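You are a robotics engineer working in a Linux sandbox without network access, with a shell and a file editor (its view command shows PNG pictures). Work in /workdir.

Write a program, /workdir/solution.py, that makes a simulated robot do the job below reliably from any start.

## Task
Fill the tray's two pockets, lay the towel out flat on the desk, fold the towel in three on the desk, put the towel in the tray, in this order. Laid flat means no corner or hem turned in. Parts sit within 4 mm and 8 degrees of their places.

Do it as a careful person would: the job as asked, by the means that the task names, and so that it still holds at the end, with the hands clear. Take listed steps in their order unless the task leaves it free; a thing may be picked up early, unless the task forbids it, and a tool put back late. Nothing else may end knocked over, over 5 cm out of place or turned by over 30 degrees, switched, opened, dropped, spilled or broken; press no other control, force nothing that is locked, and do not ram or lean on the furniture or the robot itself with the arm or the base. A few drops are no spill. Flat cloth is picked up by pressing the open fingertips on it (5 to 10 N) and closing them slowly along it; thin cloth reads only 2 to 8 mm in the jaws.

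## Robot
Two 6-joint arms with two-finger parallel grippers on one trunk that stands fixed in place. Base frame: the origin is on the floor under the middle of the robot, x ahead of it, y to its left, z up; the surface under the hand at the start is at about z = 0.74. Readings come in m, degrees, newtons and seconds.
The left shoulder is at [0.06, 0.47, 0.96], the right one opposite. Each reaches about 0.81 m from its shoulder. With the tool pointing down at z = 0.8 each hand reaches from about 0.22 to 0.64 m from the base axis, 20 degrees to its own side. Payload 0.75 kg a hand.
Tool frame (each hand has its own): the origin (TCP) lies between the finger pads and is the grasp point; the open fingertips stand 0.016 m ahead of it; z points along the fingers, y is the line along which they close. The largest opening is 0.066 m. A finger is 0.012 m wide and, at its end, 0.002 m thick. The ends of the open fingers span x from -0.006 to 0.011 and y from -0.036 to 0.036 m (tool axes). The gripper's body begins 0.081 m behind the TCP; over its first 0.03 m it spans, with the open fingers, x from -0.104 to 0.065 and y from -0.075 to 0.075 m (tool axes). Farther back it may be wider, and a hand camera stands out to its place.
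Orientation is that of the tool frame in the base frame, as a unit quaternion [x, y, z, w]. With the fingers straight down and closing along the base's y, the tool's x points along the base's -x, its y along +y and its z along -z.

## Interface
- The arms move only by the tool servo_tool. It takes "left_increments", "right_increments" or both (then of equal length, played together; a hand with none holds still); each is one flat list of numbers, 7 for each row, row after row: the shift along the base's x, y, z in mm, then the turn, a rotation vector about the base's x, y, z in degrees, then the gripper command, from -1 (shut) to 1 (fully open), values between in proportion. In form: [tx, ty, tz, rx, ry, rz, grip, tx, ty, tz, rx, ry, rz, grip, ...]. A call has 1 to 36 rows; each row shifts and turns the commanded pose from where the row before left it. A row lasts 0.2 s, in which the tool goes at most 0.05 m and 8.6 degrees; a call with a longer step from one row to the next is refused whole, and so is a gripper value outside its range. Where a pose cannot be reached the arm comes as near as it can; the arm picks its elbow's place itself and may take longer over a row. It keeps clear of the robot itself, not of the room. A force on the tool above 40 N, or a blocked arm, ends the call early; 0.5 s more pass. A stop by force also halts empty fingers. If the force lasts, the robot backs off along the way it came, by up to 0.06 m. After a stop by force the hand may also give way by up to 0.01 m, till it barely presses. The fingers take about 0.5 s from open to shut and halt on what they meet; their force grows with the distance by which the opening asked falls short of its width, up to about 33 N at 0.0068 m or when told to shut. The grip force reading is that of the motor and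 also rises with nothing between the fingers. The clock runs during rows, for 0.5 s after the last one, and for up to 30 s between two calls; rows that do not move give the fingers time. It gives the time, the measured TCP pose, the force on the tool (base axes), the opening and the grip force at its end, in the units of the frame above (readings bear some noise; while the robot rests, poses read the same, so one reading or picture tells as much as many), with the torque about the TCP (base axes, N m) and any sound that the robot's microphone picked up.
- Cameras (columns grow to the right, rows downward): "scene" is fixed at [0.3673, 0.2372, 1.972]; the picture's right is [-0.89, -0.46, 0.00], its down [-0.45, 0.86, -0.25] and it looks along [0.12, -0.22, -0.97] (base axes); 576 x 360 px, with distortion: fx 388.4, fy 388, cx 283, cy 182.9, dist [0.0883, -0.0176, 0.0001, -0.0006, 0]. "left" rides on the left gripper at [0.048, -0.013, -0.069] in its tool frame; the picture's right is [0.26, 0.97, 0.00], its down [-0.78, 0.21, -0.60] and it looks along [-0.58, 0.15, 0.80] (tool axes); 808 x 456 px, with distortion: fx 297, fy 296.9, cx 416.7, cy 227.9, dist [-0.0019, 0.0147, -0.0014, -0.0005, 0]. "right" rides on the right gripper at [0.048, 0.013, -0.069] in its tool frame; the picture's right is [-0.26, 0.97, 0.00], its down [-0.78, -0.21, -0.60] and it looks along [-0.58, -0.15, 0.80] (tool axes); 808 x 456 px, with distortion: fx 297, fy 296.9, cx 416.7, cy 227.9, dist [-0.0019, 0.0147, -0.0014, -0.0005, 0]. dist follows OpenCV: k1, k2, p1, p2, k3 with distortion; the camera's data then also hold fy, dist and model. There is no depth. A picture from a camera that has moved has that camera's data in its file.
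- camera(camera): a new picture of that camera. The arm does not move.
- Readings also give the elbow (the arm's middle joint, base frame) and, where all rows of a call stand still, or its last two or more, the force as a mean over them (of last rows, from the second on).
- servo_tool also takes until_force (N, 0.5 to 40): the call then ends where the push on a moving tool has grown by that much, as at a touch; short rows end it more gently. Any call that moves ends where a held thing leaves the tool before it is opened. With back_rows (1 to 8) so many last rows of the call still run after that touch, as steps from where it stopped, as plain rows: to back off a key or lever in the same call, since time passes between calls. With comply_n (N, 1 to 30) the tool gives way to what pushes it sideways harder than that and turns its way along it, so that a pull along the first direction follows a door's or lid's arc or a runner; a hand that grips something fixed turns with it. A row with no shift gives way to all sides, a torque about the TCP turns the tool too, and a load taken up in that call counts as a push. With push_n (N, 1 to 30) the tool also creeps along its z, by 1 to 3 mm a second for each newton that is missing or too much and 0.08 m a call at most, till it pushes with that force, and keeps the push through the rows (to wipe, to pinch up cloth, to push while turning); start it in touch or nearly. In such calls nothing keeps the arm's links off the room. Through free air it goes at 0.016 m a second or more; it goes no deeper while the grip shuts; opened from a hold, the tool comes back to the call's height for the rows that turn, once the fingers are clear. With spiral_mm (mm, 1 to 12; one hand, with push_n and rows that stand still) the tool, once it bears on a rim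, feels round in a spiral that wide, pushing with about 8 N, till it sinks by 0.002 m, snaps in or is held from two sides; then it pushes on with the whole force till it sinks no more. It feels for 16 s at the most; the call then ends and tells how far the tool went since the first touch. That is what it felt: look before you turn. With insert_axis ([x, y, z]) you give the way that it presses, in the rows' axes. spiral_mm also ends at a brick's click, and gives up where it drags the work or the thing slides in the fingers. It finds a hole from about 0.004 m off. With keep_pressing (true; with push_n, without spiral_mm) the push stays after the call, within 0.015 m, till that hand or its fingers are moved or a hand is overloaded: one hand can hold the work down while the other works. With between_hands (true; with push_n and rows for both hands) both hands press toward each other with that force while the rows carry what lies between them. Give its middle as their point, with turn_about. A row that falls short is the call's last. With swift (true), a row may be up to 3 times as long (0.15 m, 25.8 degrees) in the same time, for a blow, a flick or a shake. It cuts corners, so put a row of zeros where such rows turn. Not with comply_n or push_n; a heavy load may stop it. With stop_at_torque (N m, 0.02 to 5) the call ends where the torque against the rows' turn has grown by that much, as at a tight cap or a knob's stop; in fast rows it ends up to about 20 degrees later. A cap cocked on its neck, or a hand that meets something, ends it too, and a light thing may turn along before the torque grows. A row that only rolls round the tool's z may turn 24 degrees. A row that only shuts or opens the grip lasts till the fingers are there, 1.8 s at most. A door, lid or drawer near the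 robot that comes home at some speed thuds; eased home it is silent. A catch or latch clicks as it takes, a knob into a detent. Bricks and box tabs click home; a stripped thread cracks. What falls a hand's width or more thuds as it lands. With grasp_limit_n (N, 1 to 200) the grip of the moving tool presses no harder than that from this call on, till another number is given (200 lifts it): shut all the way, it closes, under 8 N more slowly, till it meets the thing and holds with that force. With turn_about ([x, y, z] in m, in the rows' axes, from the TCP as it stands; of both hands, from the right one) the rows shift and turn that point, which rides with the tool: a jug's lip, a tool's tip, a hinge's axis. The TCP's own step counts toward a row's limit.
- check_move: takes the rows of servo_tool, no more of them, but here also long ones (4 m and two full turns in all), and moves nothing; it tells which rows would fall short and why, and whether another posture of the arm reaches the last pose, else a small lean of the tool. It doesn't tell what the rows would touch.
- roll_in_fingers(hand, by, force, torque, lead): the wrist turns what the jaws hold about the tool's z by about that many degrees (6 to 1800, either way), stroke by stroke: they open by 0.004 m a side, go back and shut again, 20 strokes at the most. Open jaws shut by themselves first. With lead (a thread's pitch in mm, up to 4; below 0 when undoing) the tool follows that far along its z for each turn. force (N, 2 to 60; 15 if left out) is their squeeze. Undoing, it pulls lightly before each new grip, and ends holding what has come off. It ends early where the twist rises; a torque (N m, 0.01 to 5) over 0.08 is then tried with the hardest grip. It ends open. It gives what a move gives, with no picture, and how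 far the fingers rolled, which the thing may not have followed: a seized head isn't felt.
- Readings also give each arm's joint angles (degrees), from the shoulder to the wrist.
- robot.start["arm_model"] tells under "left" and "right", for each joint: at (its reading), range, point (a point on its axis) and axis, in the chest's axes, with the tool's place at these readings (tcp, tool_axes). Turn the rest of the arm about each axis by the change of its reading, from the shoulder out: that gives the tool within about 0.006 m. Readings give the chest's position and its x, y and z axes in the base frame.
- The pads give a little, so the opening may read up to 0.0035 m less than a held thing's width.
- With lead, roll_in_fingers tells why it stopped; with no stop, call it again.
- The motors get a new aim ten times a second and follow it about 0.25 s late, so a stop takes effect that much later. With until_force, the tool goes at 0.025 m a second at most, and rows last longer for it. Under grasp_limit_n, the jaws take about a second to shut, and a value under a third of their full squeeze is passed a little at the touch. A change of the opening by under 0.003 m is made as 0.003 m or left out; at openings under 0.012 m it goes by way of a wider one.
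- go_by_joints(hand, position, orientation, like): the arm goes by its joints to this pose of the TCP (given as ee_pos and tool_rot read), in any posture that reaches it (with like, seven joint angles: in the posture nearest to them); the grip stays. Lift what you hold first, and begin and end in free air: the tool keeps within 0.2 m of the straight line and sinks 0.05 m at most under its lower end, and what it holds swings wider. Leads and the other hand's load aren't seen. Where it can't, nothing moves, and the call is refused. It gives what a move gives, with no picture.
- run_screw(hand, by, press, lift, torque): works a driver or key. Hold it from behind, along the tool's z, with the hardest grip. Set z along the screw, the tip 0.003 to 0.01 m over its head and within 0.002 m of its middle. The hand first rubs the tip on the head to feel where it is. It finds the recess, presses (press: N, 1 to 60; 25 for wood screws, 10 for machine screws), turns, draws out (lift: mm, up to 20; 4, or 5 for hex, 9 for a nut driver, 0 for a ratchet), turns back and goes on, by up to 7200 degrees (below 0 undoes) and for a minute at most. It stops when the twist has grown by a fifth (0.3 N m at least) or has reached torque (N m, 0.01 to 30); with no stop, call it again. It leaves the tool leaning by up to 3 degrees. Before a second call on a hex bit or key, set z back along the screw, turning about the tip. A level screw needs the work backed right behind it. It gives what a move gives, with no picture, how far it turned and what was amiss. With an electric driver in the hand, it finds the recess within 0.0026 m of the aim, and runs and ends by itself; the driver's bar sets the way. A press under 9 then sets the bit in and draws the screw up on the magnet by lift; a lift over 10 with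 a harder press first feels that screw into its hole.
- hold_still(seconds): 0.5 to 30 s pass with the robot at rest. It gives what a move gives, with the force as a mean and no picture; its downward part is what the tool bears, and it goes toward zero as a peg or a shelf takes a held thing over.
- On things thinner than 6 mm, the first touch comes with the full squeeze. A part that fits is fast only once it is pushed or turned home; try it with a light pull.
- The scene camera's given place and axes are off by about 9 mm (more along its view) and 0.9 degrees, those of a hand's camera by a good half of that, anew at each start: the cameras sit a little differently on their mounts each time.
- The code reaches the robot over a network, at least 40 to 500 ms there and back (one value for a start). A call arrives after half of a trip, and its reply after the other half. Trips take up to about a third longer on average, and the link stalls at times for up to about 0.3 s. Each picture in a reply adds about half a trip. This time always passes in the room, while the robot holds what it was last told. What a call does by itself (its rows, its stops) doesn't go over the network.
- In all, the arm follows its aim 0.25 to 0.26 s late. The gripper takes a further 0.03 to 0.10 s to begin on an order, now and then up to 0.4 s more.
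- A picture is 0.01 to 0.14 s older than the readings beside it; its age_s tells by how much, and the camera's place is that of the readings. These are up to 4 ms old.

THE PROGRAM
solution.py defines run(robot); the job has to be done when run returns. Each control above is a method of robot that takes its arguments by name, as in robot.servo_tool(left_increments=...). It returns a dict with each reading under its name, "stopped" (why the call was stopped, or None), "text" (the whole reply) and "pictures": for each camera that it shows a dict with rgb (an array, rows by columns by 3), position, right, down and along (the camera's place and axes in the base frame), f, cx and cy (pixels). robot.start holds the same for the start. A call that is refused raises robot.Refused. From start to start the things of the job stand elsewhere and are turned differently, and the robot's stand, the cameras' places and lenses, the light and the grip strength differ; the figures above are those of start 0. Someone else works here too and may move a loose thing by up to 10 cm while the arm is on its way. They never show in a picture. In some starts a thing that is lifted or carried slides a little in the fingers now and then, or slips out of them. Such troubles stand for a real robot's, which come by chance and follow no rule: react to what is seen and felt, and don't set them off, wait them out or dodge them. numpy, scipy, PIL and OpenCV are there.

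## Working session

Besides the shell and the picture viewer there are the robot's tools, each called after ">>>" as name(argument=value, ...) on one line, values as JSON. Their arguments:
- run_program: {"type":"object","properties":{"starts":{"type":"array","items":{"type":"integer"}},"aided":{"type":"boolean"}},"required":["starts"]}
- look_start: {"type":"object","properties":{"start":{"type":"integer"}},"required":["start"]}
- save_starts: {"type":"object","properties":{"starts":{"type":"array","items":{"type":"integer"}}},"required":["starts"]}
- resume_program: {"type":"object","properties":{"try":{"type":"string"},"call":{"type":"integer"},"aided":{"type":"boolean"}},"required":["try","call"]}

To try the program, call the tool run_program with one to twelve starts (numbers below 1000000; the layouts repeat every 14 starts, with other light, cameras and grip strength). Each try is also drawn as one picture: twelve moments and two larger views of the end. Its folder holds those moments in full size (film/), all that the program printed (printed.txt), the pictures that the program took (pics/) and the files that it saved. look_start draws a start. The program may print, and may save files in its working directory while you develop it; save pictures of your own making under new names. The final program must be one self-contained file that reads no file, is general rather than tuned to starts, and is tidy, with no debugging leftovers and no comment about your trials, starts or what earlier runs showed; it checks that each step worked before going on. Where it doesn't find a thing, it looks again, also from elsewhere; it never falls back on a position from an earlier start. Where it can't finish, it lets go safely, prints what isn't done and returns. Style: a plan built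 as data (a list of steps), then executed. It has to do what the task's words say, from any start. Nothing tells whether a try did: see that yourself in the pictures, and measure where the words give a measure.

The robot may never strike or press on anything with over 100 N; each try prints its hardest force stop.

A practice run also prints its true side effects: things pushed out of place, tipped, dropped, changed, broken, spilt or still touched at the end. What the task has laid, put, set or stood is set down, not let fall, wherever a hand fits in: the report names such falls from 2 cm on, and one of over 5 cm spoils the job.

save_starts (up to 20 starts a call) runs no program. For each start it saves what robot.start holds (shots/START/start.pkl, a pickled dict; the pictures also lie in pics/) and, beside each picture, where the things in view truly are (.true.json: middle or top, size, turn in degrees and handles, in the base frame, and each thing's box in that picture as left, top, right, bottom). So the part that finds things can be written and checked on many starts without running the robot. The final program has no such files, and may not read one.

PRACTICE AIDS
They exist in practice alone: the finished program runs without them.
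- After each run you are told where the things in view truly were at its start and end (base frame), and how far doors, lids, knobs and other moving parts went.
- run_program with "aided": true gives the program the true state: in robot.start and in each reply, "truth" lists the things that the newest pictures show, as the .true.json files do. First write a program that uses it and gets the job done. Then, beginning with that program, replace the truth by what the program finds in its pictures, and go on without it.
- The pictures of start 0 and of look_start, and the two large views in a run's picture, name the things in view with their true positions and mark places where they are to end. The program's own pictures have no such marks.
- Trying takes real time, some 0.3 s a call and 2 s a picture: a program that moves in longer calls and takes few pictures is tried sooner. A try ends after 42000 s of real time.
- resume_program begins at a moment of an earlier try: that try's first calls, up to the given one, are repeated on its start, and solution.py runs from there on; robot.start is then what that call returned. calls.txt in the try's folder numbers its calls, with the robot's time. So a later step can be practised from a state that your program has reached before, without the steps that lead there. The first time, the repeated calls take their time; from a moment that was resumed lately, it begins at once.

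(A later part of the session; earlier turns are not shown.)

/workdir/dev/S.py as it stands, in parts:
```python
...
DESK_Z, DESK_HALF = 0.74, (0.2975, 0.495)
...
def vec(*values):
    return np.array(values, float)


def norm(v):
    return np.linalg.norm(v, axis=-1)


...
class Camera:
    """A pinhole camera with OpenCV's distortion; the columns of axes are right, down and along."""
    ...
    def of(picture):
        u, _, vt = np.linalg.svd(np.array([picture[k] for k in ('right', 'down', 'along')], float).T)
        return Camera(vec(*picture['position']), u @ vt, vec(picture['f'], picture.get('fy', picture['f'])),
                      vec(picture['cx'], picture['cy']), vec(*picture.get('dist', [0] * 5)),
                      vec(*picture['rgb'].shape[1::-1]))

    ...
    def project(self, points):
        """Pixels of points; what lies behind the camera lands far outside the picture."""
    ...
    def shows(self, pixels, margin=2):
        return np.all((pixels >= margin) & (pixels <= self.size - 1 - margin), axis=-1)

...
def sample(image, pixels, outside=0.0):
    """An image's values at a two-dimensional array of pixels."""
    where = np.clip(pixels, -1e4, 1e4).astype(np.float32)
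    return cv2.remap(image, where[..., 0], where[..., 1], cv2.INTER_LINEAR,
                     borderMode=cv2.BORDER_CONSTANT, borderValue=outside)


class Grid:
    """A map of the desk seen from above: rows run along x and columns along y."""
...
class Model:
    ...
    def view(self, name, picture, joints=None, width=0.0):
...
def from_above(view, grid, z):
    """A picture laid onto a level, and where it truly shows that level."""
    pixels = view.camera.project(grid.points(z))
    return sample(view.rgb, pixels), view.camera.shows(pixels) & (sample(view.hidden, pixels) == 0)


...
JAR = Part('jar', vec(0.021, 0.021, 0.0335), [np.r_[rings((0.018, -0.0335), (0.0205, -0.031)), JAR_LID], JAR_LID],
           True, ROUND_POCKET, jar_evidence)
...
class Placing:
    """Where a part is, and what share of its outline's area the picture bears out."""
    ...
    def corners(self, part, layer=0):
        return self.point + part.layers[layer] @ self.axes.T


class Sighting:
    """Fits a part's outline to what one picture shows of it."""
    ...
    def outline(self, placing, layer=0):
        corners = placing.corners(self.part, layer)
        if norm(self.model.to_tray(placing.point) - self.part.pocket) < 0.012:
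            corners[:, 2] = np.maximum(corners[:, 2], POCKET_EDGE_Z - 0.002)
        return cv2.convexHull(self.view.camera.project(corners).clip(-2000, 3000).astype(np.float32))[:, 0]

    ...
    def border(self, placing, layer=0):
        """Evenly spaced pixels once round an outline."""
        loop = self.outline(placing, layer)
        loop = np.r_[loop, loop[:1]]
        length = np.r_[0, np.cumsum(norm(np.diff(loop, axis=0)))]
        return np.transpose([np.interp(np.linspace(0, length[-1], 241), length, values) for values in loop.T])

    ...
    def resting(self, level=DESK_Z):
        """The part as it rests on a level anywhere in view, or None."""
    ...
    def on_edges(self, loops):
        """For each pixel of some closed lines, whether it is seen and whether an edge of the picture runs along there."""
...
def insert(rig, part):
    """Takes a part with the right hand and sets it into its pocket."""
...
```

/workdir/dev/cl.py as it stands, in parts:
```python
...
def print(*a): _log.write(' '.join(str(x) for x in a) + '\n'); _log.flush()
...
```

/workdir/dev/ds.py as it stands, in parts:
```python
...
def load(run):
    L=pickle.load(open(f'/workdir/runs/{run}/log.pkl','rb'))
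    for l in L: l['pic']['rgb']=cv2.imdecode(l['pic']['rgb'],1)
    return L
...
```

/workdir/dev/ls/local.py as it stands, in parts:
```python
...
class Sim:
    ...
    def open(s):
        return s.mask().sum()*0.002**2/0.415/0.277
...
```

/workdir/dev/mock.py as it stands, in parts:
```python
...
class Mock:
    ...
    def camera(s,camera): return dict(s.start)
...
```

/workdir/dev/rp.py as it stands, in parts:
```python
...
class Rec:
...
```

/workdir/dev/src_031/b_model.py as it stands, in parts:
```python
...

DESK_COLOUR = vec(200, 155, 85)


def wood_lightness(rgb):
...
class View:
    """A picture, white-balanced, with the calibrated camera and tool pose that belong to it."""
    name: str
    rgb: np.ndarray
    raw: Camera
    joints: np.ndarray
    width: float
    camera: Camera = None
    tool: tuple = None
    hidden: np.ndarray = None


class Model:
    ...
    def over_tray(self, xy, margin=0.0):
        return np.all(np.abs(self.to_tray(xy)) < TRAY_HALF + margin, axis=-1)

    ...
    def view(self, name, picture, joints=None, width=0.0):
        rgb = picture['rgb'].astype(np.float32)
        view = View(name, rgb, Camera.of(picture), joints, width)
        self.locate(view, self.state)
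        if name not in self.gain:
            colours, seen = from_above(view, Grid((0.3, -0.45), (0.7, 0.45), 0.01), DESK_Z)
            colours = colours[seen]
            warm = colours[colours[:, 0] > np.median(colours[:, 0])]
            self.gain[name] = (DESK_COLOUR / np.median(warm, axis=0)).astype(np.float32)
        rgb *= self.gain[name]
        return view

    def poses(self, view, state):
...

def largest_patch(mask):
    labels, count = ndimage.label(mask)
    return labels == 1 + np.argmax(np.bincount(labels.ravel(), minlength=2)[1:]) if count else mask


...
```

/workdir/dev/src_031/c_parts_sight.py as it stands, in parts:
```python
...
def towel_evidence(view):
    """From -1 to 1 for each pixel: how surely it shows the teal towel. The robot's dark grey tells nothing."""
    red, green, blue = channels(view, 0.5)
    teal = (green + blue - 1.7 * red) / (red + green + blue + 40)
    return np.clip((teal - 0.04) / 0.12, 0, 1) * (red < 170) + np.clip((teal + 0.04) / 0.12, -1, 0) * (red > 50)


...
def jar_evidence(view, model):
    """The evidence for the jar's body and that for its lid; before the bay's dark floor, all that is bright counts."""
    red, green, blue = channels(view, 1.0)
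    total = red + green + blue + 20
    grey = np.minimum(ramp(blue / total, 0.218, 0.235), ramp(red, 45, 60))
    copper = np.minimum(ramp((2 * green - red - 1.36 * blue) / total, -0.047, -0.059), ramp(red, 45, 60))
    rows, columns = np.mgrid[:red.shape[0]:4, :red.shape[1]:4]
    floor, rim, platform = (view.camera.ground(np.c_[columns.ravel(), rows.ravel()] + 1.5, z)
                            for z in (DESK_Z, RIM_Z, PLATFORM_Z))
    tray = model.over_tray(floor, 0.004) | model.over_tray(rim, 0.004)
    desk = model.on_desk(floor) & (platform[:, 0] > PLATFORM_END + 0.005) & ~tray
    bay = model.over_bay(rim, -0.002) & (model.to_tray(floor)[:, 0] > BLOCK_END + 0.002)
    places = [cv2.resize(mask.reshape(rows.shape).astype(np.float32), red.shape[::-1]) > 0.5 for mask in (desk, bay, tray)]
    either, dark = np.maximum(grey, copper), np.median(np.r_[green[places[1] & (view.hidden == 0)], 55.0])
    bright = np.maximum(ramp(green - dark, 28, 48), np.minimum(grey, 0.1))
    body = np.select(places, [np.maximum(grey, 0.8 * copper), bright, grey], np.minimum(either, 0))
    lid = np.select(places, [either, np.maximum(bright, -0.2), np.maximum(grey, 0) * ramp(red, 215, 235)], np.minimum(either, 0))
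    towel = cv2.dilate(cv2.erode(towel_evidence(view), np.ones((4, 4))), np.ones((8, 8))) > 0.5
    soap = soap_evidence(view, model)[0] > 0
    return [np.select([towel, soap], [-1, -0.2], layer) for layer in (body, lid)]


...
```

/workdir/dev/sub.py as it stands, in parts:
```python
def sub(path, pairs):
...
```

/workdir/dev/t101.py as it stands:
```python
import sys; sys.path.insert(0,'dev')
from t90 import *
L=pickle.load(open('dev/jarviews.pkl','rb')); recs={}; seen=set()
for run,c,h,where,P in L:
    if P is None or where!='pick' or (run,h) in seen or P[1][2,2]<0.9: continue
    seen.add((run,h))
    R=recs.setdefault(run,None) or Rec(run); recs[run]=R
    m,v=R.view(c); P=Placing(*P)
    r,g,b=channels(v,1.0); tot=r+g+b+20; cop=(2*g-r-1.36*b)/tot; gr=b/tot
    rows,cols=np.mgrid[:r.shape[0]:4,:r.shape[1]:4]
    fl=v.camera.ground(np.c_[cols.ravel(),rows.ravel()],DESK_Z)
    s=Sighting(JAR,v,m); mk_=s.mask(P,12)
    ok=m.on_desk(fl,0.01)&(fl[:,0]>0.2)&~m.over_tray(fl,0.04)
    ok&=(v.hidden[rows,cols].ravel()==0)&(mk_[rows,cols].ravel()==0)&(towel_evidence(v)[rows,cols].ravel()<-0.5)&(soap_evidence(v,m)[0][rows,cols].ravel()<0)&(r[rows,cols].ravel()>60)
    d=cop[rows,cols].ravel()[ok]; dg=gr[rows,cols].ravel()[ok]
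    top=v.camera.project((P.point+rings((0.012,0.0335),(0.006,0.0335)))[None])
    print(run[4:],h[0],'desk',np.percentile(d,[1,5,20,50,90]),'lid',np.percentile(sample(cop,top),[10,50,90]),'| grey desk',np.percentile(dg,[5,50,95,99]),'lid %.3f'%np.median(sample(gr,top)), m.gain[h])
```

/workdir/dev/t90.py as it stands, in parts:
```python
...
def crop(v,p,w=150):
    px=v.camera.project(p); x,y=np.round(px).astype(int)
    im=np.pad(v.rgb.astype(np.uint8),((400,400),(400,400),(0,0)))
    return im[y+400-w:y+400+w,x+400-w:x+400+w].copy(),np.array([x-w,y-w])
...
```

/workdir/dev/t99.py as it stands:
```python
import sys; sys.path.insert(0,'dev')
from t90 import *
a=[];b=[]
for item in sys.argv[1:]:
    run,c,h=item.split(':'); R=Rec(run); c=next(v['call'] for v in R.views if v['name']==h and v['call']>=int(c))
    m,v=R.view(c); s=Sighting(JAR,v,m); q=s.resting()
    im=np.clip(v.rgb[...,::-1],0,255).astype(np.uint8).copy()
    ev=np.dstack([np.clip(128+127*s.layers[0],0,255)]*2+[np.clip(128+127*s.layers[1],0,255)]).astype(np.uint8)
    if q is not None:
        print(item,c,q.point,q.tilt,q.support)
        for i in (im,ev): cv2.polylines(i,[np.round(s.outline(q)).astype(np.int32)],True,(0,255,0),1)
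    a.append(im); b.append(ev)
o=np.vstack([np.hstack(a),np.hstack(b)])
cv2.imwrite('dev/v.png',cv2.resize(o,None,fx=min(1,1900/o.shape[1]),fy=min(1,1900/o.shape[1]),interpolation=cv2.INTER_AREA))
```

```bash
cd /workdir && cat > dev/t102.py <<'E'
import sys; sys.path.insert(0,'dev')
from t90 import *
for run,h in (('031_start166','left'),('030_start156','right'),('031_start171','right')):
    R=Rec(run); ims=[]
    for v in [v for v in R.views if v['name']==h][:9]:
        m,V=R.view(v['call']); raw=V.rgb/m.gain[h]; V.rgb=raw
        col,seen=from_above(V,Grid((0.3,-0.45),(0.7,0.45),0.01),DESK_Z); col=col[seen]
        warm=col[col[:,0]>np.median(col[:,0])] if len(col) else col
        print(run,v['call'],len(col),'median warm',np.median(warm,0),'clipped %.2f'%np.mean(col[:,0]>250),'mean',raw.mean((0,1)))
        ims.append(cv2.resize(raw[...,::-1].astype(np.uint8),(404,228)))
    if run.endswith('166'): cv2.imwrite('dev/v.png',np.vstack([np.hstack(ims[k:k+4]) for k in (0,4)]))
E
python3 dev/t102.py
```

```text
031_start166 4 1399 median warm [254.877 214.621 133.156] clipped 0.54 mean [163.009 132.991  91.213]
031_start166 7 761 median warm [255.    249.    156.432] clipped 0.90 mean [178.906 151.492 106.748]
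031_start166 10 3121 median warm [254.949 232.919 144.   ] clipped 0.62 mean [164.535 138.702  91.673]
031_start166 13 2164 median warm [254.924 252.062 156.971] clipped 0.63 mean [177.055 155.946 103.784]
031_start166 16 1413 median warm [254.783 215.847 132.853] clipped 0.51 mean [167.395 139.002  93.165]
031_start166 19 1550 median warm [254.918 222.791 139.032] clipped 0.61 mean [164.831 135.114  92.587]
031_start166 24 176 median warm [254.793 209.482 120.672] clipped 0.45 mean [148.081 119.143  78.319]
031_start166 34 666 median warm [255.    212.637 132.25 ] clipped 0.67 mean [162.6   132.064  91.722]
031_start166 36 554 median warm [255.    207.85  130.719] clipped 0.73 mean [162.615 127.636  87.352]
030_start156 5 2276 median warm [251.647 191.503 117.164] clipped 0.29 mean [154.288 118.828  77.581]
030_start156 8 1297 median warm [233.018 173.505 105.532] clipped 0.19 mean [142.468 107.189  71.582]
030_start156 11 674 median warm [142.631  94.219  66.645] clipped 0.01 mean [112.22   81.367  55.008]
030_start156 14 1204 median warm [192.537 143.27   83.793] clipped 0.01 mean [130.164  94.372  60.808]
030_start156 17 2156 median warm [229.206 174.144 105.994] clipped 0.00 mean [116.234  82.475  53.004]
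030_start156 20 2139 median warm [241.844 184.188 112.896] clipped 0.09 mean [143.788 106.884  68.705]
030_start156 34 1765 median warm [232.863 176.505 106.568] clipped 0.03 mean [152.087 114.033  69.402]
030_start156 41 1105 median warm [229.312 174.344 106.531] clipped 0.00 mean [130.002  93.365  57.49 ]
030_start156 48 3153 median warm [228.6   172.788 104.389] clipped 0.01 mean [121.801  88.996  58.198]
031_start171 5 2273 median warm [153.021 116.103  67.917] clipped 0.00 mean [91.95  70.149 44.31 ]
031_start171 8 1217 median warm [123.008  90.918  54.204] clipped 0.00 mean [78.55  58.36  38.181]
031_start171 11 636 median warm [89.289 58.188 38.555] clipped 0.00 mean [72.671 52.992 36.135]
031_start171 14 1146 median warm [91.359 59.    38.498] clipped 0.00 mean [83.356 60.323 38.294]
031_start171 17 2021 median warm [150.332 114.128  66.718] clipped 0.00 mean [75.968 54.41  34.579]
031_start171 20 2075 median warm [150.417 113.681  66.129] clipped 0.00 mean [88.559 65.238 40.708]
031_start171 35 1566 median warm [142.234 107.073  61.596] clipped 0.00 mean [92.614 68.952 38.842]
031_start171 42 932 median warm [144.34  110.097  64.486] clipped 0.00 mean [81.558 59.209 32.322]
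031_start171 65 1712 median warm [148.698 112.246  65.245] clipped 0.00 mean [94.641 71.139 42.367]
```

View /workdir/dev/v.png

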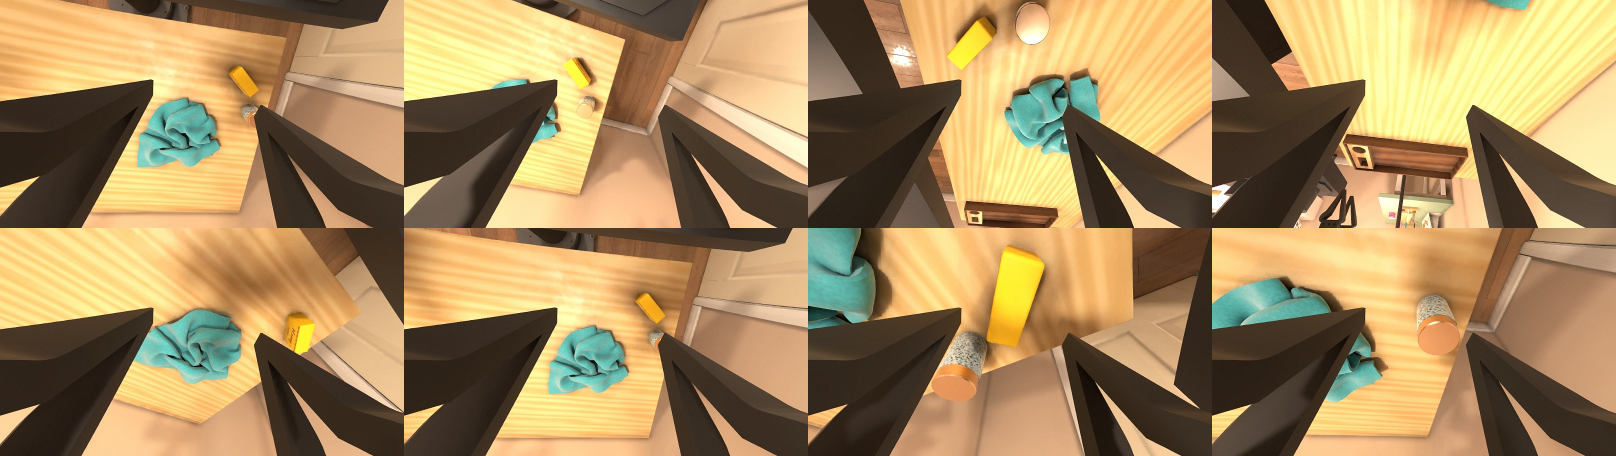

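```bash
cd /workdir && cat dev/sub.py && python3 - <<'E'
import sys; sys.path.insert(0,'dev'); from sub import sub
sub('b_model.py',[('''        if name not in self.gain:
            colours, seen = from_above(view, Grid((0.3, -0.45), (0.7, 0.45), 0.01), DESK_Z)
            colours = colours[seen]
            warm = colours[colours[:, 0] > np.median(colours[:, 0])]
            self.gain[name] = (DESK_COLOUR / np.median(warm, axis=0)).astype(np.float32)
        rgb *= self.gain[name]
        return view
''','''        if name not in self.gain:
            self.gain[name] = (DESK_COLOUR / desk_colour(view)).astype(np.float32)
        clipped = rgb[..., 0] > CLIPPED
        rgb *= self.gain[name]
        rgb[..., 0] = np.maximum(rgb[..., 0], clipped * rgb[..., 1] * DESK_COLOUR[0] / DESK_COLOUR[1])
        return view
'''),('''DESK_COLOUR = vec(200, 155, 85)
''','''DESK_COLOUR = vec(200, 155, 85)
CLIPPED = 248  # red above this is overexposed, and is then reckoned from green as it is on the desk
'''),('''def largest_patch(mask):''','''def desk_colour(view):
    """The colour of the desk's lighter half in a picture that is not yet white-balanced."""
    colours, seen = from_above(view, Grid((0.3, -0.45), (0.7, 0.45), 0.01), DESK_Z)
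    red, green, _ = colours[seen].T
    colour = np.median(colours[seen][red >= np.median(red)], axis=0)
    sound = (red > 0.85 * CLIPPED) & (red < CLIPPED)
    if colour[0] > CLIPPED and sound.any():
        colour[0] = colour[1] * np.median(red[sound] / green[sound])
    return colour


def largest_patch(mask):''')])
E
sed -i 's/m.gain=dict(v\[.gain.\]); return m/m.gain=dict(s.gains()); return m\n    def gains(s):\n        if not hasattr(s,"_g"):\n            s._g={}\n            for v in s.views:\n                if v["name"] not in s._g:\n                    m=Model(s.start); m.state=v["state"].copy(); m.view(v["name"],s.reply(v["call"]-1)["pictures"][v["name"]],*((v["arms"][v["name"]][1],v["width"]) if v["name"] in HANDS else ())); s._g.update(m.gain)\n        return s._g/' dev/rp.py
python3 dev/t101.py | grep "166\|156\|159 l"; python3 dev/t99.py 031_start166:19:left 031_start166:34:left 031_start166:90:left
```

```text
def sub(path, pairs):
    path='/workdir/dev/src/'+path if '/' not in path else path
    s=open(path).read()
    for a,b in pairs:
        if isinstance(a,tuple):
            assert s.count(a[0])==1,(path,a,s.count(a[0]))
            i=s.index(a[0]); j=s.index(a[1],i+1) if a[1] else len(s)
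            s=s[:i]+b+s[j:]
        else:
            assert s.count(a)==1,(path,a,s.count(a))
            s=s.replace(a,b)
    open(path,'w').write(s)
start153 r desk [-0.043 -0.035 -0.022 -0.015 -0.01 ] lid [-0.086 -0.08  -0.072] | grey desk [0.161 0.184 0.199 0.207] lid 0.166 [1.344 1.384 1.311]
start156 l desk [-0.029 -0.024 -0.019 -0.012 -0.004] lid [-0.075 -0.062 -0.053] | grey desk [0.144 0.181 0.2   0.206] lid 0.180 [0.912 0.883 0.769]
start156 r desk [-0.027 -0.023 -0.016 -0.003  0.003] lid [-0.073 -0.066 -0.058] | grey desk [0.155 0.179 0.193 0.195] lid 0.166 [0.777 0.809 0.725]
start159 l desk [-0.032 -0.027 -0.02  -0.014 -0.006] lid [-0.078 -0.067 -0.06 ] | grey desk [0.156 0.182 0.204 0.21 ] lid 0.180 [0.913 0.939 0.824]
start162 r desk [-0.033 -0.03  -0.021 -0.012 -0.006] lid [-0.083 -0.048 -0.029] | grey desk [0.156 0.179 0.195 0.198] lid 0.158 [1.055 1.113 1.037]
start166 l desk [-0.032 -0.027 -0.019 -0.009  0.004] lid [-0.068 -0.066 -0.063] | grey desk [0.151 0.181 0.195 0.197] lid 0.169 [0.686 0.722 0.638]
start166 r desk [-0.035 -0.03  -0.018 -0.011 -0.005] lid [0. 0. 0.] | grey desk [0.145 0.181 0.197 0.2  ] lid 0.000 [1.026 1.04  0.95 ]
start167 r desk [-0.038 -0.034 -0.025 -0.013 -0.008] lid [-0.071  0.     0.   ] | grey desk [0.155 0.18  0.195 0.203] lid 0.000 [1.179 1.156 1.014]
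start172 r desk [-0.035 -0.029 -0.02  -0.013 -0.006] lid [-0.085 -0.077 -0.069] | grey desk [0.161 0.181 0.195 0.198] lid 0.156 [0.965 1.025 0.925]
031_start166:19:left 19 [0.308 0.23  0.773] 0.0 0.6248097412480974
031_start166:34:left 34 [0.389 0.448 0.773] 0.0 0.8787609496001015
031_start166:90:left 90 [0.39  0.447 0.773] 0.0 0.7976740927560599
```

View /workdir/dev/v.png

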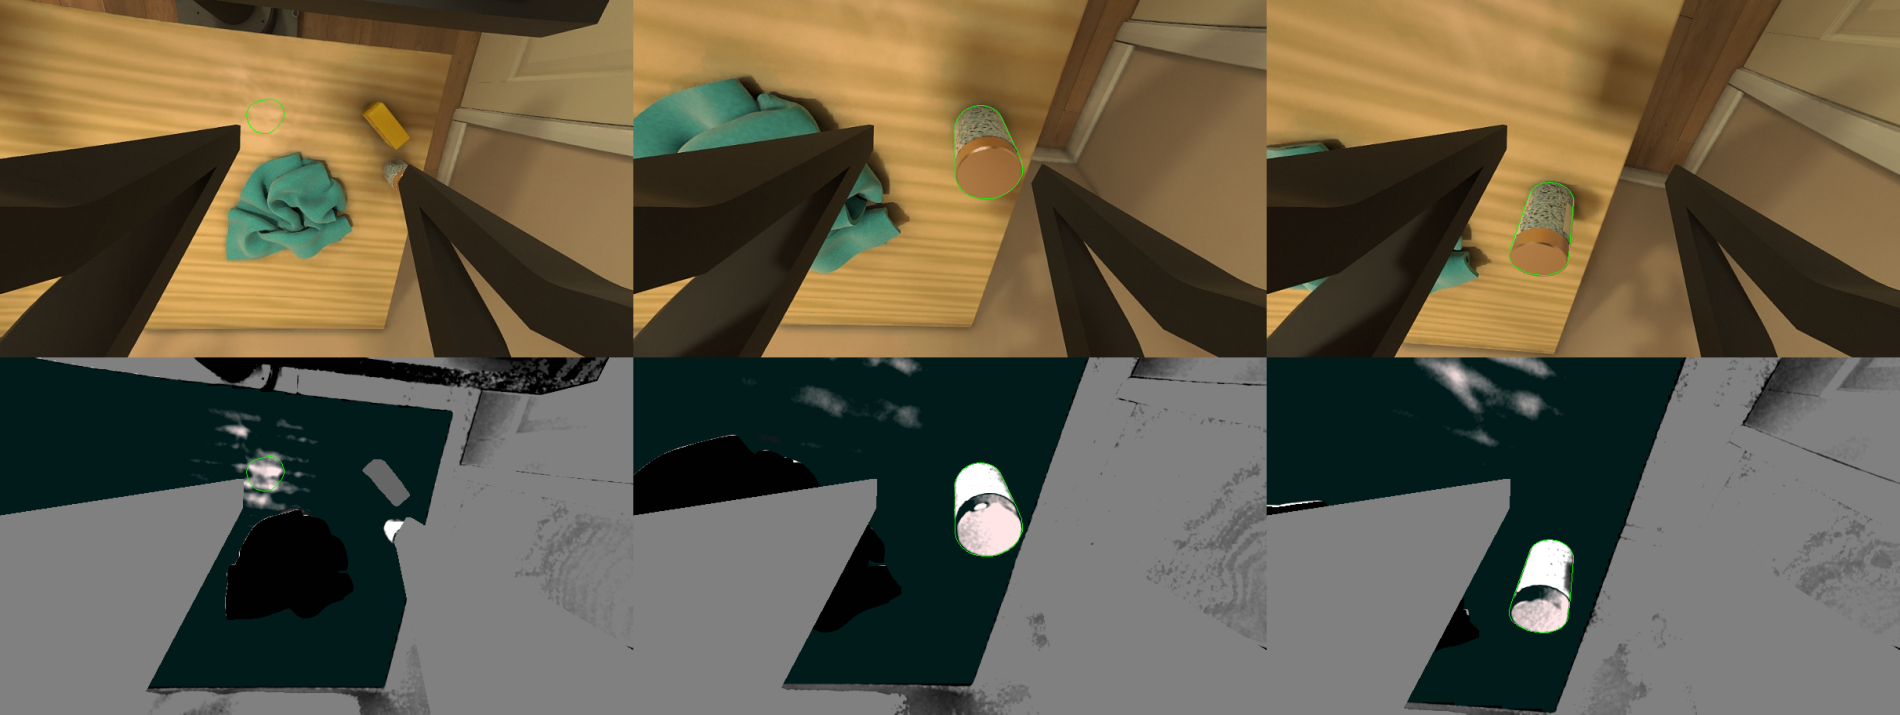

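```bash
cd /workdir && python3 - <<'E'
import sys; sys.path.insert(0,'dev'); from sub import sub
sub('b_model.py',[('''        rgb[..., 0] = np.maximum(rgb[..., 0], clipped * rgb[..., 1] * DESK_COLOUR[0] / DESK_COLOUR[1])
''','''        red, green, blue = np.moveaxis(rgb, -1, 0)
        rgb[..., 0] = np.maximum(red, clipped * np.minimum(1.29 * green, 1.75 * green - 0.83 * blue))
'''),('''CLIPPED = 248  # red above this is overexposed, and is then reckoned from green as it is on the desk''','''CLIPPED = 248  # red above this is overexposed; it is then reckoned from green and blue as for the desk and its sheen''')])
E
cat > dev/t103.py <<'E'
import sys; sys.path.insert(0,'dev')
from t90 import *
from multiprocessing import Pool
L=pickle.load(open('dev/jarviews.pkl','rb'))
def job(run):
    R=Rec(run); out=[]
    for r,c,h,where,P in L:
        if r!=run: continue
        m,v=R.view(c); s=Sighting(JAR,v,m); q=s.resting()
        if q is None: out.append((run,c,h,where,P is not None,None)); continue
        loop=s.border(q); seen,edged=s.on_edges(loop + np.linspace(-0.08, 0.08, 9)[:, None, None] * (loop - loop.mean(0)))
        share = edged.any(0).sum() / max(seen.any(0).sum(), 0.6 * len(loop))
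        err=99 if P is None else 1000*norm(q.point-P[0])
        out.append((run,c,h,where,P is not None,(err,q.support,share,q.stands==(P is not None and P[1][2,2]>0.9),m.over_tray(q.point,0.03),np.sqrt(cv2.contourArea(s.outline(q))))))
    return out
cv2.setNumThreads(1)
with Pool(2) as p: res=sum(p.map(job,sorted({l[0] for l in L})),[])
pickle.dump(res,open('dev/res103.pkl','wb'))
good=[r for r in res if r[5] and r[5][0]<12 and r[5][3]]
print(len(res),'good',len(good),'support',np.percentile([r[5][1] for r in good],[0,5,20,50]),'share',np.percentile([r[5][2] for r in good],[0,5,20,50]))
for r in res:
    if r[5] is None:
        if r[3]=='pick' and r[4]: print('none',r[:4])
    elif not r[5][4] and (r not in good or r[5][2]<0.8): print('good' if r in good else 'BAD ',r[:4],np.array(r[5],float))
E
time OMP_NUM_THREADS=1 python3 dev/t103.py
```

```text
194 good 141 support [0.574 0.701 0.835 0.934] share [0.463 0.788 0.959 0.988]
good ('030_start152', 19, 'left', 'find') [ 4.253  0.642  0.719  1.     0.    38.668]
BAD  ('030_start161', 47, 'left', 'find') [64.091  0.655  0.643  0.     0.    28.733]
BAD  ('030_start161', 48, 'right', 'find') [40.654  0.906  0.793  0.     0.    34.151]
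BAD  ('030_start161', 54, 'right', 'pick') [ 45.239   0.926   0.996   1.      0.    115.667]
good ('031_start141', 79, 'right', 'pick') [  1.301   0.802   0.463   1.      0.    271.975]
good ('031_start152', 19, 'left', 'find') [ 4.692  0.646  0.712  1.     0.    38.643]
BAD  ('031_start152', 34, 'right', 'pick') [12.145  0.635  0.795  0.     0.    43.615]
none ('031_start152', 36, 'right', 'pick')
none ('031_start152', 64, 'right', 'pick')
none ('031_start166', 40, 'left', 'pick')
none ('031_start166', 48, 'left', 'pick')
none ('031_start166', 58, 'right', 'pick')
BAD  ('031_start166', 86, 'left', 'pick') [19.57   0.775  0.747  0.     0.    93.379]
none ('031_start166', 98, 'left', 'pick')
BAD  ('031_start166', 100, 'left', 'pick') [19.069  0.636  0.71   0.     0.    85.6  ]
none ('031_start166', 110, 'left', 'pick')
good ('031_start167', 36, 'right', 'pick') [  3.642   0.863   0.775   1.      0.    173.874]
none ('031_start167', 75, 'right', 'pick')
good ('031_start167', 79, 'right', 'pick') [  5.192   0.936   0.788   1.      0.    186.141]
good ('031_start169', 64, 'right', 'pick') [  1.405   0.982   0.657   1.      0.    215.402]
BAD  ('031_start171', 35, 'right', 'pick') [29.965  0.888  0.802  0.     0.    43.76 ]
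BAD  ('031_start171', 107, 'left', 'find') [17.533  0.842  0.834  1.     0.    33.073]
BAD  ('031_start171', 166, 'right', 'pick') [ 25.332   0.6     0.277   0.      0.    289.704]
good ('031_start171', 174, 'right', 'pick') [  6.225   0.952   0.781   1.      0.    190.217]
BAD  ('031_start185', 34, 'right', 'pick') [18.752  0.727  0.698  0.     0.    46.648]
good ('031_start185', 88, 'right', 'pick') [  9.26    0.777   0.622   1.      0.    220.06 ]
real	0m51.387s
user	1m32.201s
sys	0m0.805s
```

```bash
cd /workdir && python3 dev/t99.py 031_start166:86:left 031_start166:40:left 031_start171:166:right 031_start171:35:right
```

```text
031_start166:86:left 86 [0.404 0.45  0.761] 90.0 0.7754100323237161
031_start171:166:right 166 [ 0.382 -0.066  0.773] 0.0 0.5996638060691851
031_start171:35:right 35 [0.403 0.424 0.761] 90.0 0.8881987577639752
```

View /workdir/dev/v.png

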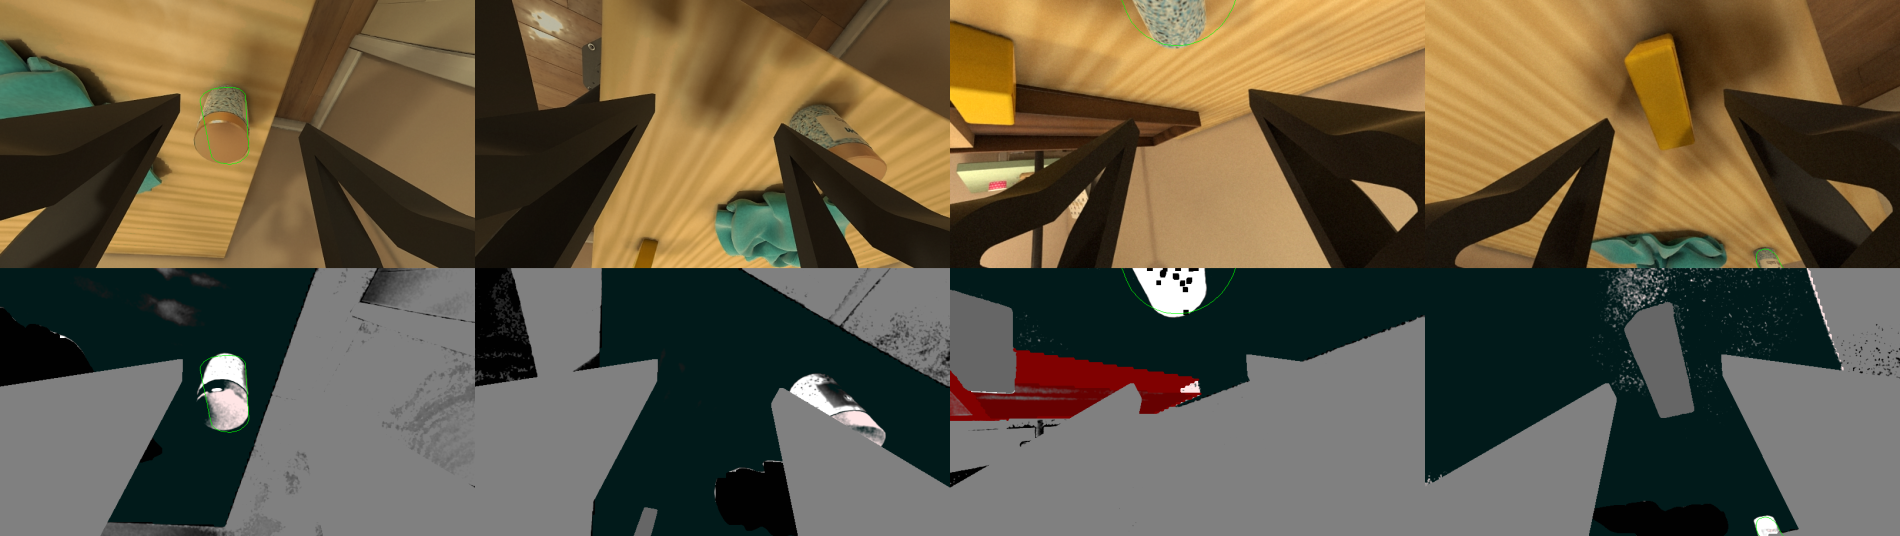

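```bash
cd /workdir && cat > dev/t104.py <<'E'
# all candidate fits per view with support and edge shares, normal and overexposed
import sys; sys.path.insert(0,'dev')
from t90 import *
from multiprocessing import Pool
L=pickle.load(open('dev/jarviews.pkl','rb'))
def job(a):
    run,over=a; R=Rec(run); out=[]
    if over:
        g=R.gains(); k={h:max(g[h][0]/over,1) for h in g}; rep=R.reply; del R._g
        def reply(i):
            r=rep(i)
            for n,p in r.get('pictures',{}).items():
                if 'rgb' in p: p['rgb']=np.clip(p['rgb']*k[n],0,255).astype(np.uint8)
            return r
        R.reply=reply
    for r,c,h,where,P in L:
        if r!=run or P is None or (run=='030_start161' and c>40 and c<56): continue
        m,v=R.view(c); s=Sighting(JAR,v,m); cands=[]; ref=s.refine
        px=v.camera.project(Placing(*P).corners(JAR)); vis=np.mean(v.camera.shows(px)&(sample(v.hidden,px[None])[0]==0))
        def refine(*a):
            q=ref(*a); loop=s.border(q); seen,edged=s.on_edges(loop + np.linspace(-0.08, 0.08, 9)[:, None, None] * (loop - loop.mean(0)))
            cands.append((1000*norm(q.point-P[0]),q.stands,q.support,edged.any(0).sum()/len(loop),seen.any(0).sum()/len(loop),m.over_tray(q.point,0.03))); q.support=min(q.support,0.79) if q.support<0.9 else q.support; return q
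        s.refine=refine; s.resting()
        out.append((run,c,h,where,over,P[1][2,2]>0.9,vis,np.array(cands,float)))
    return out
cv2.setNumThreads(1)
with Pool(2) as p: res=sum(p.map(job,[(r,o) for r in sorted({l[0] for l in L}) for o in (0,0.66)]),[])
pickle.dump(res,open('dev/res104.pkl','wb'))
E
time OMP_NUM_THREADS=1 python3 dev/t104.py
cat > dev/t105.py <<'E'
import pickle,numpy as np
res=pickle.load(open('dev/res104.pkl','rb'))
def ramp(v,a,b): return np.clip((v-a)/(b-a),0,1)
rules={'support':lambda s,e,n:(s,s>0.55),
 'sharp':lambda s,e,n:(s*ramp(e/np.maximum(n,0.6),0.4,0.8),)*2,
 'sharp.3':lambda s,e,n:(s*ramp(e/np.maximum(n,0.3),0.4,0.8),)*2,
 'sharp.3/.9':lambda s,e,n:(s*ramp(e/np.maximum(n,0.3),0.3,0.9),)*2,
 'sharp.45/.95':lambda s,e,n:(s*ramp(e/np.maximum(n,0.45),0.2,0.95),)*2,
 'prod.45':lambda s,e,n:(s*e/np.maximum(n,0.45),)*2,
 'sum':lambda s,e,n:((s+e/np.maximum(n,0.45))/2,(s>0.5)&(e/np.maximum(n,0.45)>0.55)),
}
for name,f in rules.items():
  for thr in (0.45,0.55):
    line='%-13s %.2f'%(name,thr)
    for over in (0,0.66):
        g=b=n=bv=nv=0; bad=[]
        for run,c,h,where,o,st,vis,C in res:
            if o!=over: continue
            if len(C): C=C[C[:,5]==0]
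            if not len(C): n+=1; nv+=vis>0.8; continue
            rank,acc=f(C[:,2],C[:,3],C[:,4]); k=np.argmax(rank-0.06*(C[:,1]==0))
            ok=acc[k] if acc.dtype==bool else rank[k]-0.06*(C[k,1]==0)>thr
            if not ok: n+=1; nv+=vis>0.8
            elif C[k,0]<12 and C[k,1]==st: g+=1
            else: b+=1; bv+=vis>0.8; bad.append('%s:%d'%(run[-3:],c))
        line+=' | good %d bad %d (%d well in view) none %d (%d)'%(g,b,bv,n,nv)
    print(line)
E
python3 dev/t105.py
```

```text
support       0.45 | good 141 bad 10 (4 well in view) none 36 (5) | good 124 bad 13 (4 well in view) none 50 (17)
support       0.55 | good 141 bad 10 (4 well in view) none 36 (5) | good 124 bad 13 (4 well in view) none 50 (17)
sharp         0.45 | good 141 bad 8 (2 well in view) none 38 (4) | good 128 bad 8 (2 well in view) none 51 (13)
sharp         0.55 | good 137 bad 7 (2 well in view) none 43 (5) | good 122 bad 7 (2 well in view) none 58 (19)
sharp.3       0.45 | good 146 bad 7 (2 well in view) none 34 (4) | good 133 bad 8 (2 well in view) none 46 (13)
sharp.3       0.55 | good 143 bad 5 (2 well in view) none 39 (5) | good 125 bad 7 (2 well in view) none 55 (19)
sharp.3/.9    0.45 | good 146 bad 7 (1 well in view) none 34 (4) | good 136 bad 5 (1 well in view) none 46 (13)
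sharp.3/.9    0.55 | good 143 bad 4 (1 well in view) none 40 (6) | good 126 bad 5 (1 well in view) none 56 (19)
sharp.45/.95  0.45 | good 145 bad 6 (1 well in view) none 36 (4) | good 132 bad 7 (1 well in view) none 48 (13)
sharp.45/.95  0.55 | good 142 bad 3 (1 well in view) none 42 (6) | good 124 bad 5 (1 well in view) none 58 (19)
prod.45       0.45 | good 145 bad 6 (1 well in view) none 36 (4) | good 131 bad 7 (1 well in view) none 49 (14)
prod.45       0.55 | good 140 bad 3 (1 well in view) none 44 (6) | good 124 bad 4 (1 well in view) none 59 (19)
sum           0.45 | good 144 bad 8 (1 well in view) none 35 (5) | good 132 bad 8 (1 well in view) none 47 (14)
sum           0.55 | good 144 bad 8 (1 well in view) none 35 (5) | good 132 bad 8 (1 well in view) none 47 (14)
real	1m58.053s
user	3m36.571s
sys	0m0.902s
```

```bash
cd /workdir && cat > dev/t106.py <<'E'
import sys; sys.path.insert(0,'dev')
from t90 import *
res=pickle.load(open('dev/res104.pkl','rb'))
def rec(run,over):
    R=Rec(run); g=R.gains(); k={h:max(g[h][0]/over,1) if over else 1 for h in g}; rep=R.reply; del R._g
    def reply(i):
        r=rep(i)
        for n,p in r.get('pictures',{}).items():
            if 'rgb' in p: p['rgb']=np.clip(p['rgb']*k[n],0,255).astype(np.uint8)
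        return r
    R.reply=reply; return R
L={(l[0],l[1]):l[4] for l in pickle.load(open('dev/jarviews.pkl','rb'))}
a=[];b=[]
for run,c,h,where,o,st,vis,C in res:
    if len(C): C=C[C[:,5]==0]
    ok=False
    if len(C):
        rank=C[:,2]*np.clip((C[:,3]/np.maximum(C[:,4],0.45)-0.2)/0.75,0,1)-0.06*(C[:,1]==0); k=rank.argmax(); ok=rank[k]>0.45 and C[k,0]<12 and C[k,1]==st
    if vis>0.8 and not ok and o:
        print(run,c,h,where,C[k].round(2) if len(C) else None)
        m,v=rec(run,o).view(c); P=Placing(*L[run,c]); s=Sighting(JAR,v,m)
        im,off=crop(v,P.point,110); a.append(im[...,::-1])
        ev=np.dstack([np.clip(128+127*s.layers[0],0,255)]*2+[np.clip(128+127*s.layers[1],0,255)]).astype(np.uint8)
        b.append(np.pad(ev,((400,400),(400,400),(0,0)))[off[1]+400:off[1]+620,off[0]+400:off[0]+620])
z=np.zeros_like(a[0]); a+=[z]*16; b+=[z]*16
cv2.imwrite('dev/v.png',np.vstack([np.hstack(a[:8]),np.hstack(b[:8]),np.hstack(a[8:16]),np.hstack(b[8:16])]))
E
python3 dev/t106.py
```

```text
030_start153 19 left find [986.04   1.     0.     0.     0.     0.  ]
030_start156 19 left find [2.24 1.   0.44 0.94 1.   0.  ]
030_start156 123 right find [8.22 1.   0.26 0.7  1.   0.  ]
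030_start157 34 left find [100.06   1.     0.26   0.76   1.     0.  ]
031_start152 50 left pick [42.36  0.    0.46  0.41  1.    0.  ]
031_start166 98 left pick [1.8  1.   0.34 1.   1.   0.  ]
031_start166 100 left pick [2.67 1.   0.41 0.99 1.   0.  ]
031_start166 110 left pick [2.26 1.   0.37 1.   1.   0.  ]
031_start166 112 left pick [2.05 1.   0.42 1.   1.   0.  ]
031_start167 19 left find [11.89  1.    0.23  0.65  1.    0.  ]
031_start169 46 left find None
031_start171 107 left find [14.96  1.    0.67  0.86  1.    0.  ]
031_start185 24 left pick [4.81 1.   0.45 0.98 1.   0.  ]
031_start185 74 left find [66.19  1.    0.36  0.63  1.    0.  ]
```

View /workdir/dev/v.png

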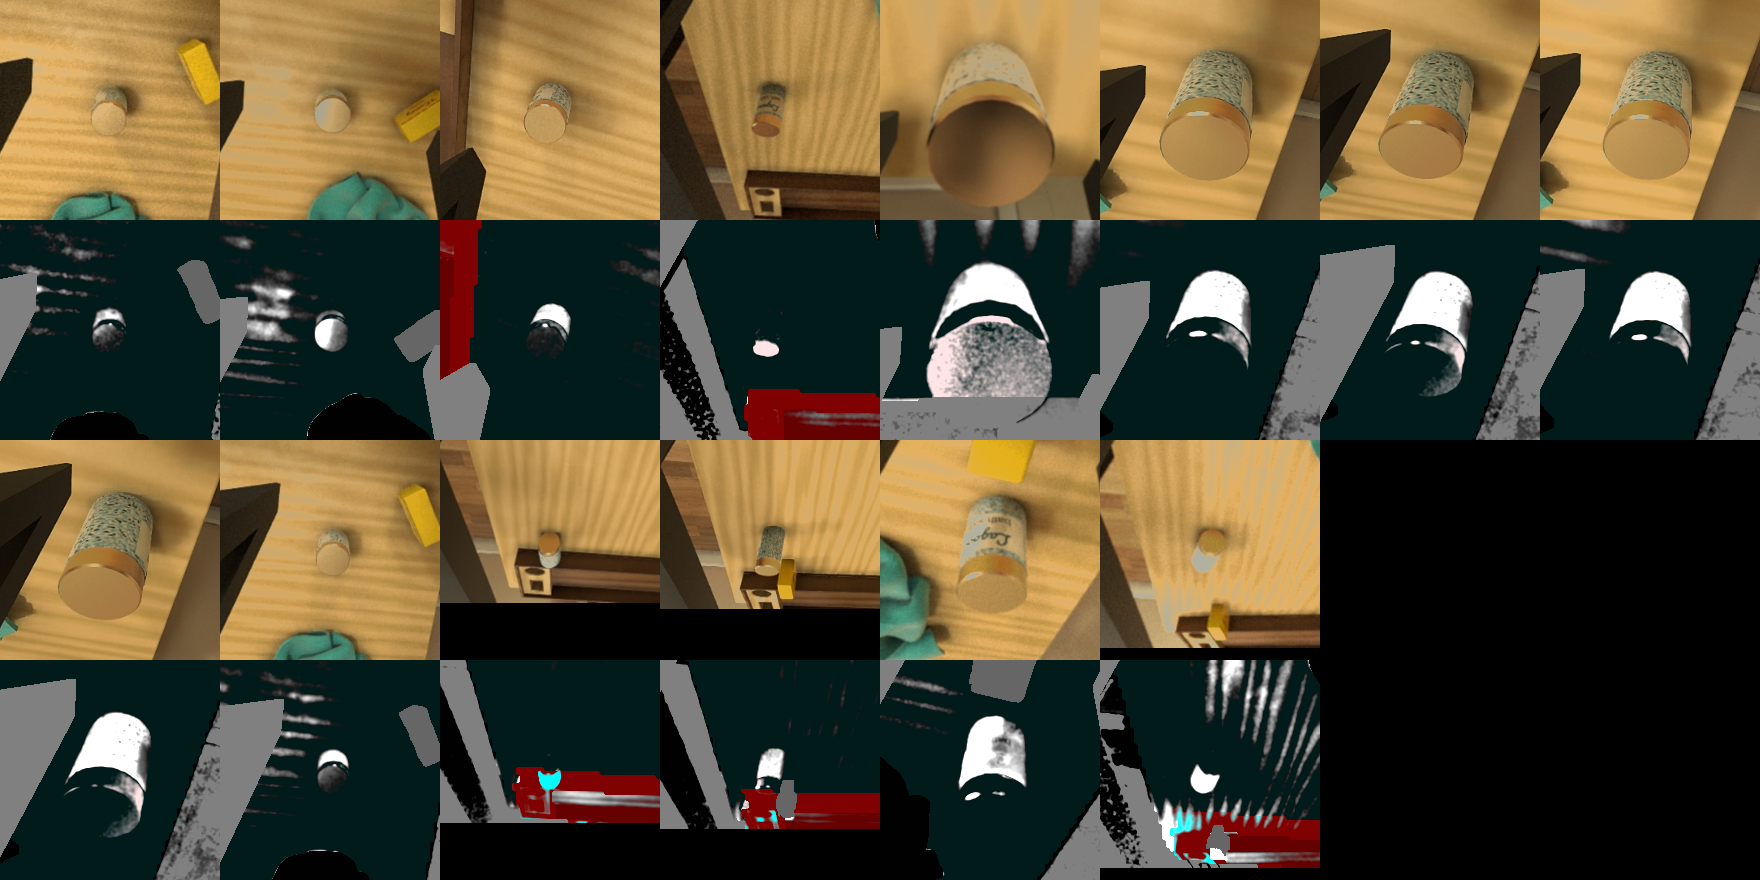

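```bash
cd /workdir && cat dev/t97.py | head -40; python3 - <<'E'
import sys; sys.path.insert(0,'dev'); from sub import sub
sub('b_model.py',[('''    rgb: np.ndarray
    raw: Camera
''','''    rgb: np.ndarray
    clipped: np.ndarray
    raw: Camera
'''),('View(name, rgb, Camera.of(picture), joints, width)','View(name, rgb, rgb[..., 0] > CLIPPED, Camera.of(picture), joints, width)'),
('''        clipped = rgb[..., 0] > CLIPPED
''',''),('np.maximum(red, clipped * ','np.maximum(red, view.clipped * ')])
sub('c_parts_sight.py',[('''    towel = cv2.dilate(cv2.erode(towel_evidence(view)''','''    lid = np.maximum(lid, np.where(view.clipped, -0.15, -1))
    towel = cv2.dilate(cv2.erode(towel_evidence(view)''')])
E
grep -n "View(" dev/src/*.py dev/mock2.py; time OMP_NUM_THREADS=1 python3 dev/t104.py; sed -i "s|^ 'prod.45'| 'one':lambda s,e,n:(s*ramp(e/np.maximum(n,0.45),0.35,0.88),)*2,\n 'prod.45'|; s/for thr in (0.45,0.55)/for thr in (0.45,0.5)/" dev/t105.py; python3 dev/t105.py
```

```text
import os; os.environ['OMP_NUM_THREADS']='1'; os.environ['OPENBLAS_NUM_THREADS']='1'
import sys; sys.path.insert(0,'dev')
from t90 import *
from multiprocessing import Pool
cv2.setNumThreads(1)
class FR: pass
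def work(run):
    R=Rec(run); out=[]; last={}
    for vv in R.views:
        c=vv['call']
        for p in (JAR,SOAP):
            for k in range(c,0,-1):
                t=R.calls[k-1][2]!='refused' and R.truth(k,p.name)
                if t: last[p]=t; break
        if vv['name']!='right' or vv['stack'][-1] in ('survey','regard_grip'): continue
        m,v=R.view(c)
        if not m.over_tray(v.camera.place,0.07): continue
        for p in (JAR,SOAP):
            if p not in last: continue
            t=last[p]; s=Sighting(p,v,m); q=s.in_tray(); off=0
            T=np.array(t['centre']); off=np.r_[m.tray[:2]-(R.truth(c,'gift tray') or {'centre':m.tray})['centre'][:2],0]
            inside=m.over_tray(T) and T[2]>0.7; vis=inside and v.camera.shows(v.camera.project(T),15)
            err=None if q is None else 1000*norm(q.point-T-off)
            seat=inside and norm(m.to_tray(T+off)-p.pocket)<0.004 and t['tilt']<5
            out.append((run,c,vv['stack'][-1],p.name,'seat' if seat else 'in' if vis else 'edge' if inside else 'out',err,q and q.tilt,t['tilt'],q and q.support,q and s.outline_share(q),s.rim_share(Placing(vec(*m.from_tray(JAR.pocket),0.7785),np.eye(3)))))
    return out
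if __name__=='__main__':
    runs=[os.path.basename(d) for r in sys.argv[1:] for d in sorted(glob.glob('runs/%s*'%r))]
    res=sum(Pool(4).map(work,runs,1),[]); pickle.dump(res,open('dev/t97.pkl','wb'))
    from collections import Counter
    n=Counter()
    for r in res:
        ok=(r[5] is None) if r[4]=='out' else (r[5] is None or r[5]<12) if r[4]=='edge' else (r[5] is not None and r[5]<12 and abs(r[6]-min(r[7],180-r[7]))<20)
        n[r[3],r[4],ok]+=1
        if not ok and not (r[0]=='030_start152' and r[1]>70) and not (r[0]=='030_start141' and r[1]>110): print(*[('%.2f'%x if isinstance(x,float) else x) for x in r])
    print(sorted(n.items()))
    print('outline share of good in-bay fits',np.percentile([r[9] for r in res if r[4]=='in' and r[5] is not None and r[5]<12],[0,10,50]))
    print('rim share seated',np.percentile([r[10] for r in res if r[4]=='seat' and r[3]=='jar' and r[2]=='insert'],[0,10,50]),'not',np.percentile([r[10] for r in res if r[4]!='seat' and r[3]=='jar'],[50,90,100]))
dev/src/b_model.py:169:        view = View(name, rgb, rgb[..., 0] > CLIPPED, Camera.of(picture), joints, width)
support       0.45 | good 145 bad 8 (2 well in view) none 34 (3) | good 130 bad 20 (5 well in view) none 37 (6)
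support       0.50 | good 145 bad 8 (2 well in view) none 34 (3) | good 130 bad 20 (5 well in view) none 37 (6)
sharp         0.45 | good 142 bad 8 (2 well in view) none 37 (3) | good 134 bad 6 (2 well in view) none 47 (8)
sharp         0.50 | good 141 bad 8 (2 well in view) none 38 (4) | good 132 bad 6 (2 well in view) none 49 (9)
sharp.3       0.45 | good 147 bad 7 (2 well in view) none 33 (3) | good 140 bad 8 (2 well in view) none 39 (8)
sharp.3       0.50 | good 146 bad 6 (2 well in view) none 35 (4) | good 136 bad 6 (2 well in view) none 45 (9)
sharp.3/.9    0.45 | good 147 bad 7 (1 well in view) none 33 (3) | good 140 bad 5 (2 well in view) none 42 (8)
sharp.3/.9    0.50 | good 146 bad 6 (1 well in view) none 35 (4) | good 137 bad 5 (2 well in view) none 45 (9)
sharp.45/.95  0.45 | good 146 bad 6 (1 well in view) none 35 (3) | good 139 bad 6 (1 well in view) none 42 (8)
sharp.45/.95  0.50 | good 145 bad 6 (1 well in view) none 36 (4) | good 134 bad 6 (1 well in view) none 47 (9)
one           0.45 | good 145 bad 7 (2 well in view) none 35 (3) | good 138 bad 7 (2 well in view) none 42 (8)
one           0.50 | good 144 bad 7 (2 well in view) none 36 (4) | good 135 bad 7 (2 well in view) none 45 (9)
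prod.45       0.45 | good 146 bad 6 (1 well in view) none 35 (3) | good 138 bad 6 (1 well in view) none 43 (9)
prod.45       0.50 | good 144 bad 5 (1 well in view) none 38 (5) | good 134 bad 6 (1 well in view) none 47 (9)
sum           0.45 | good 145 bad 8 (1 well in view) none 34 (4) | good 137 bad 9 (3 well in view) none 41 (7)
sum           0.50 | good 145 bad 8 (1 well in view) none 34 (4) | good 137 bad 9 (3 well in view) none 41 (7)
real	1m54.027s
user	3m30.461s
sys	0m1.008s
```

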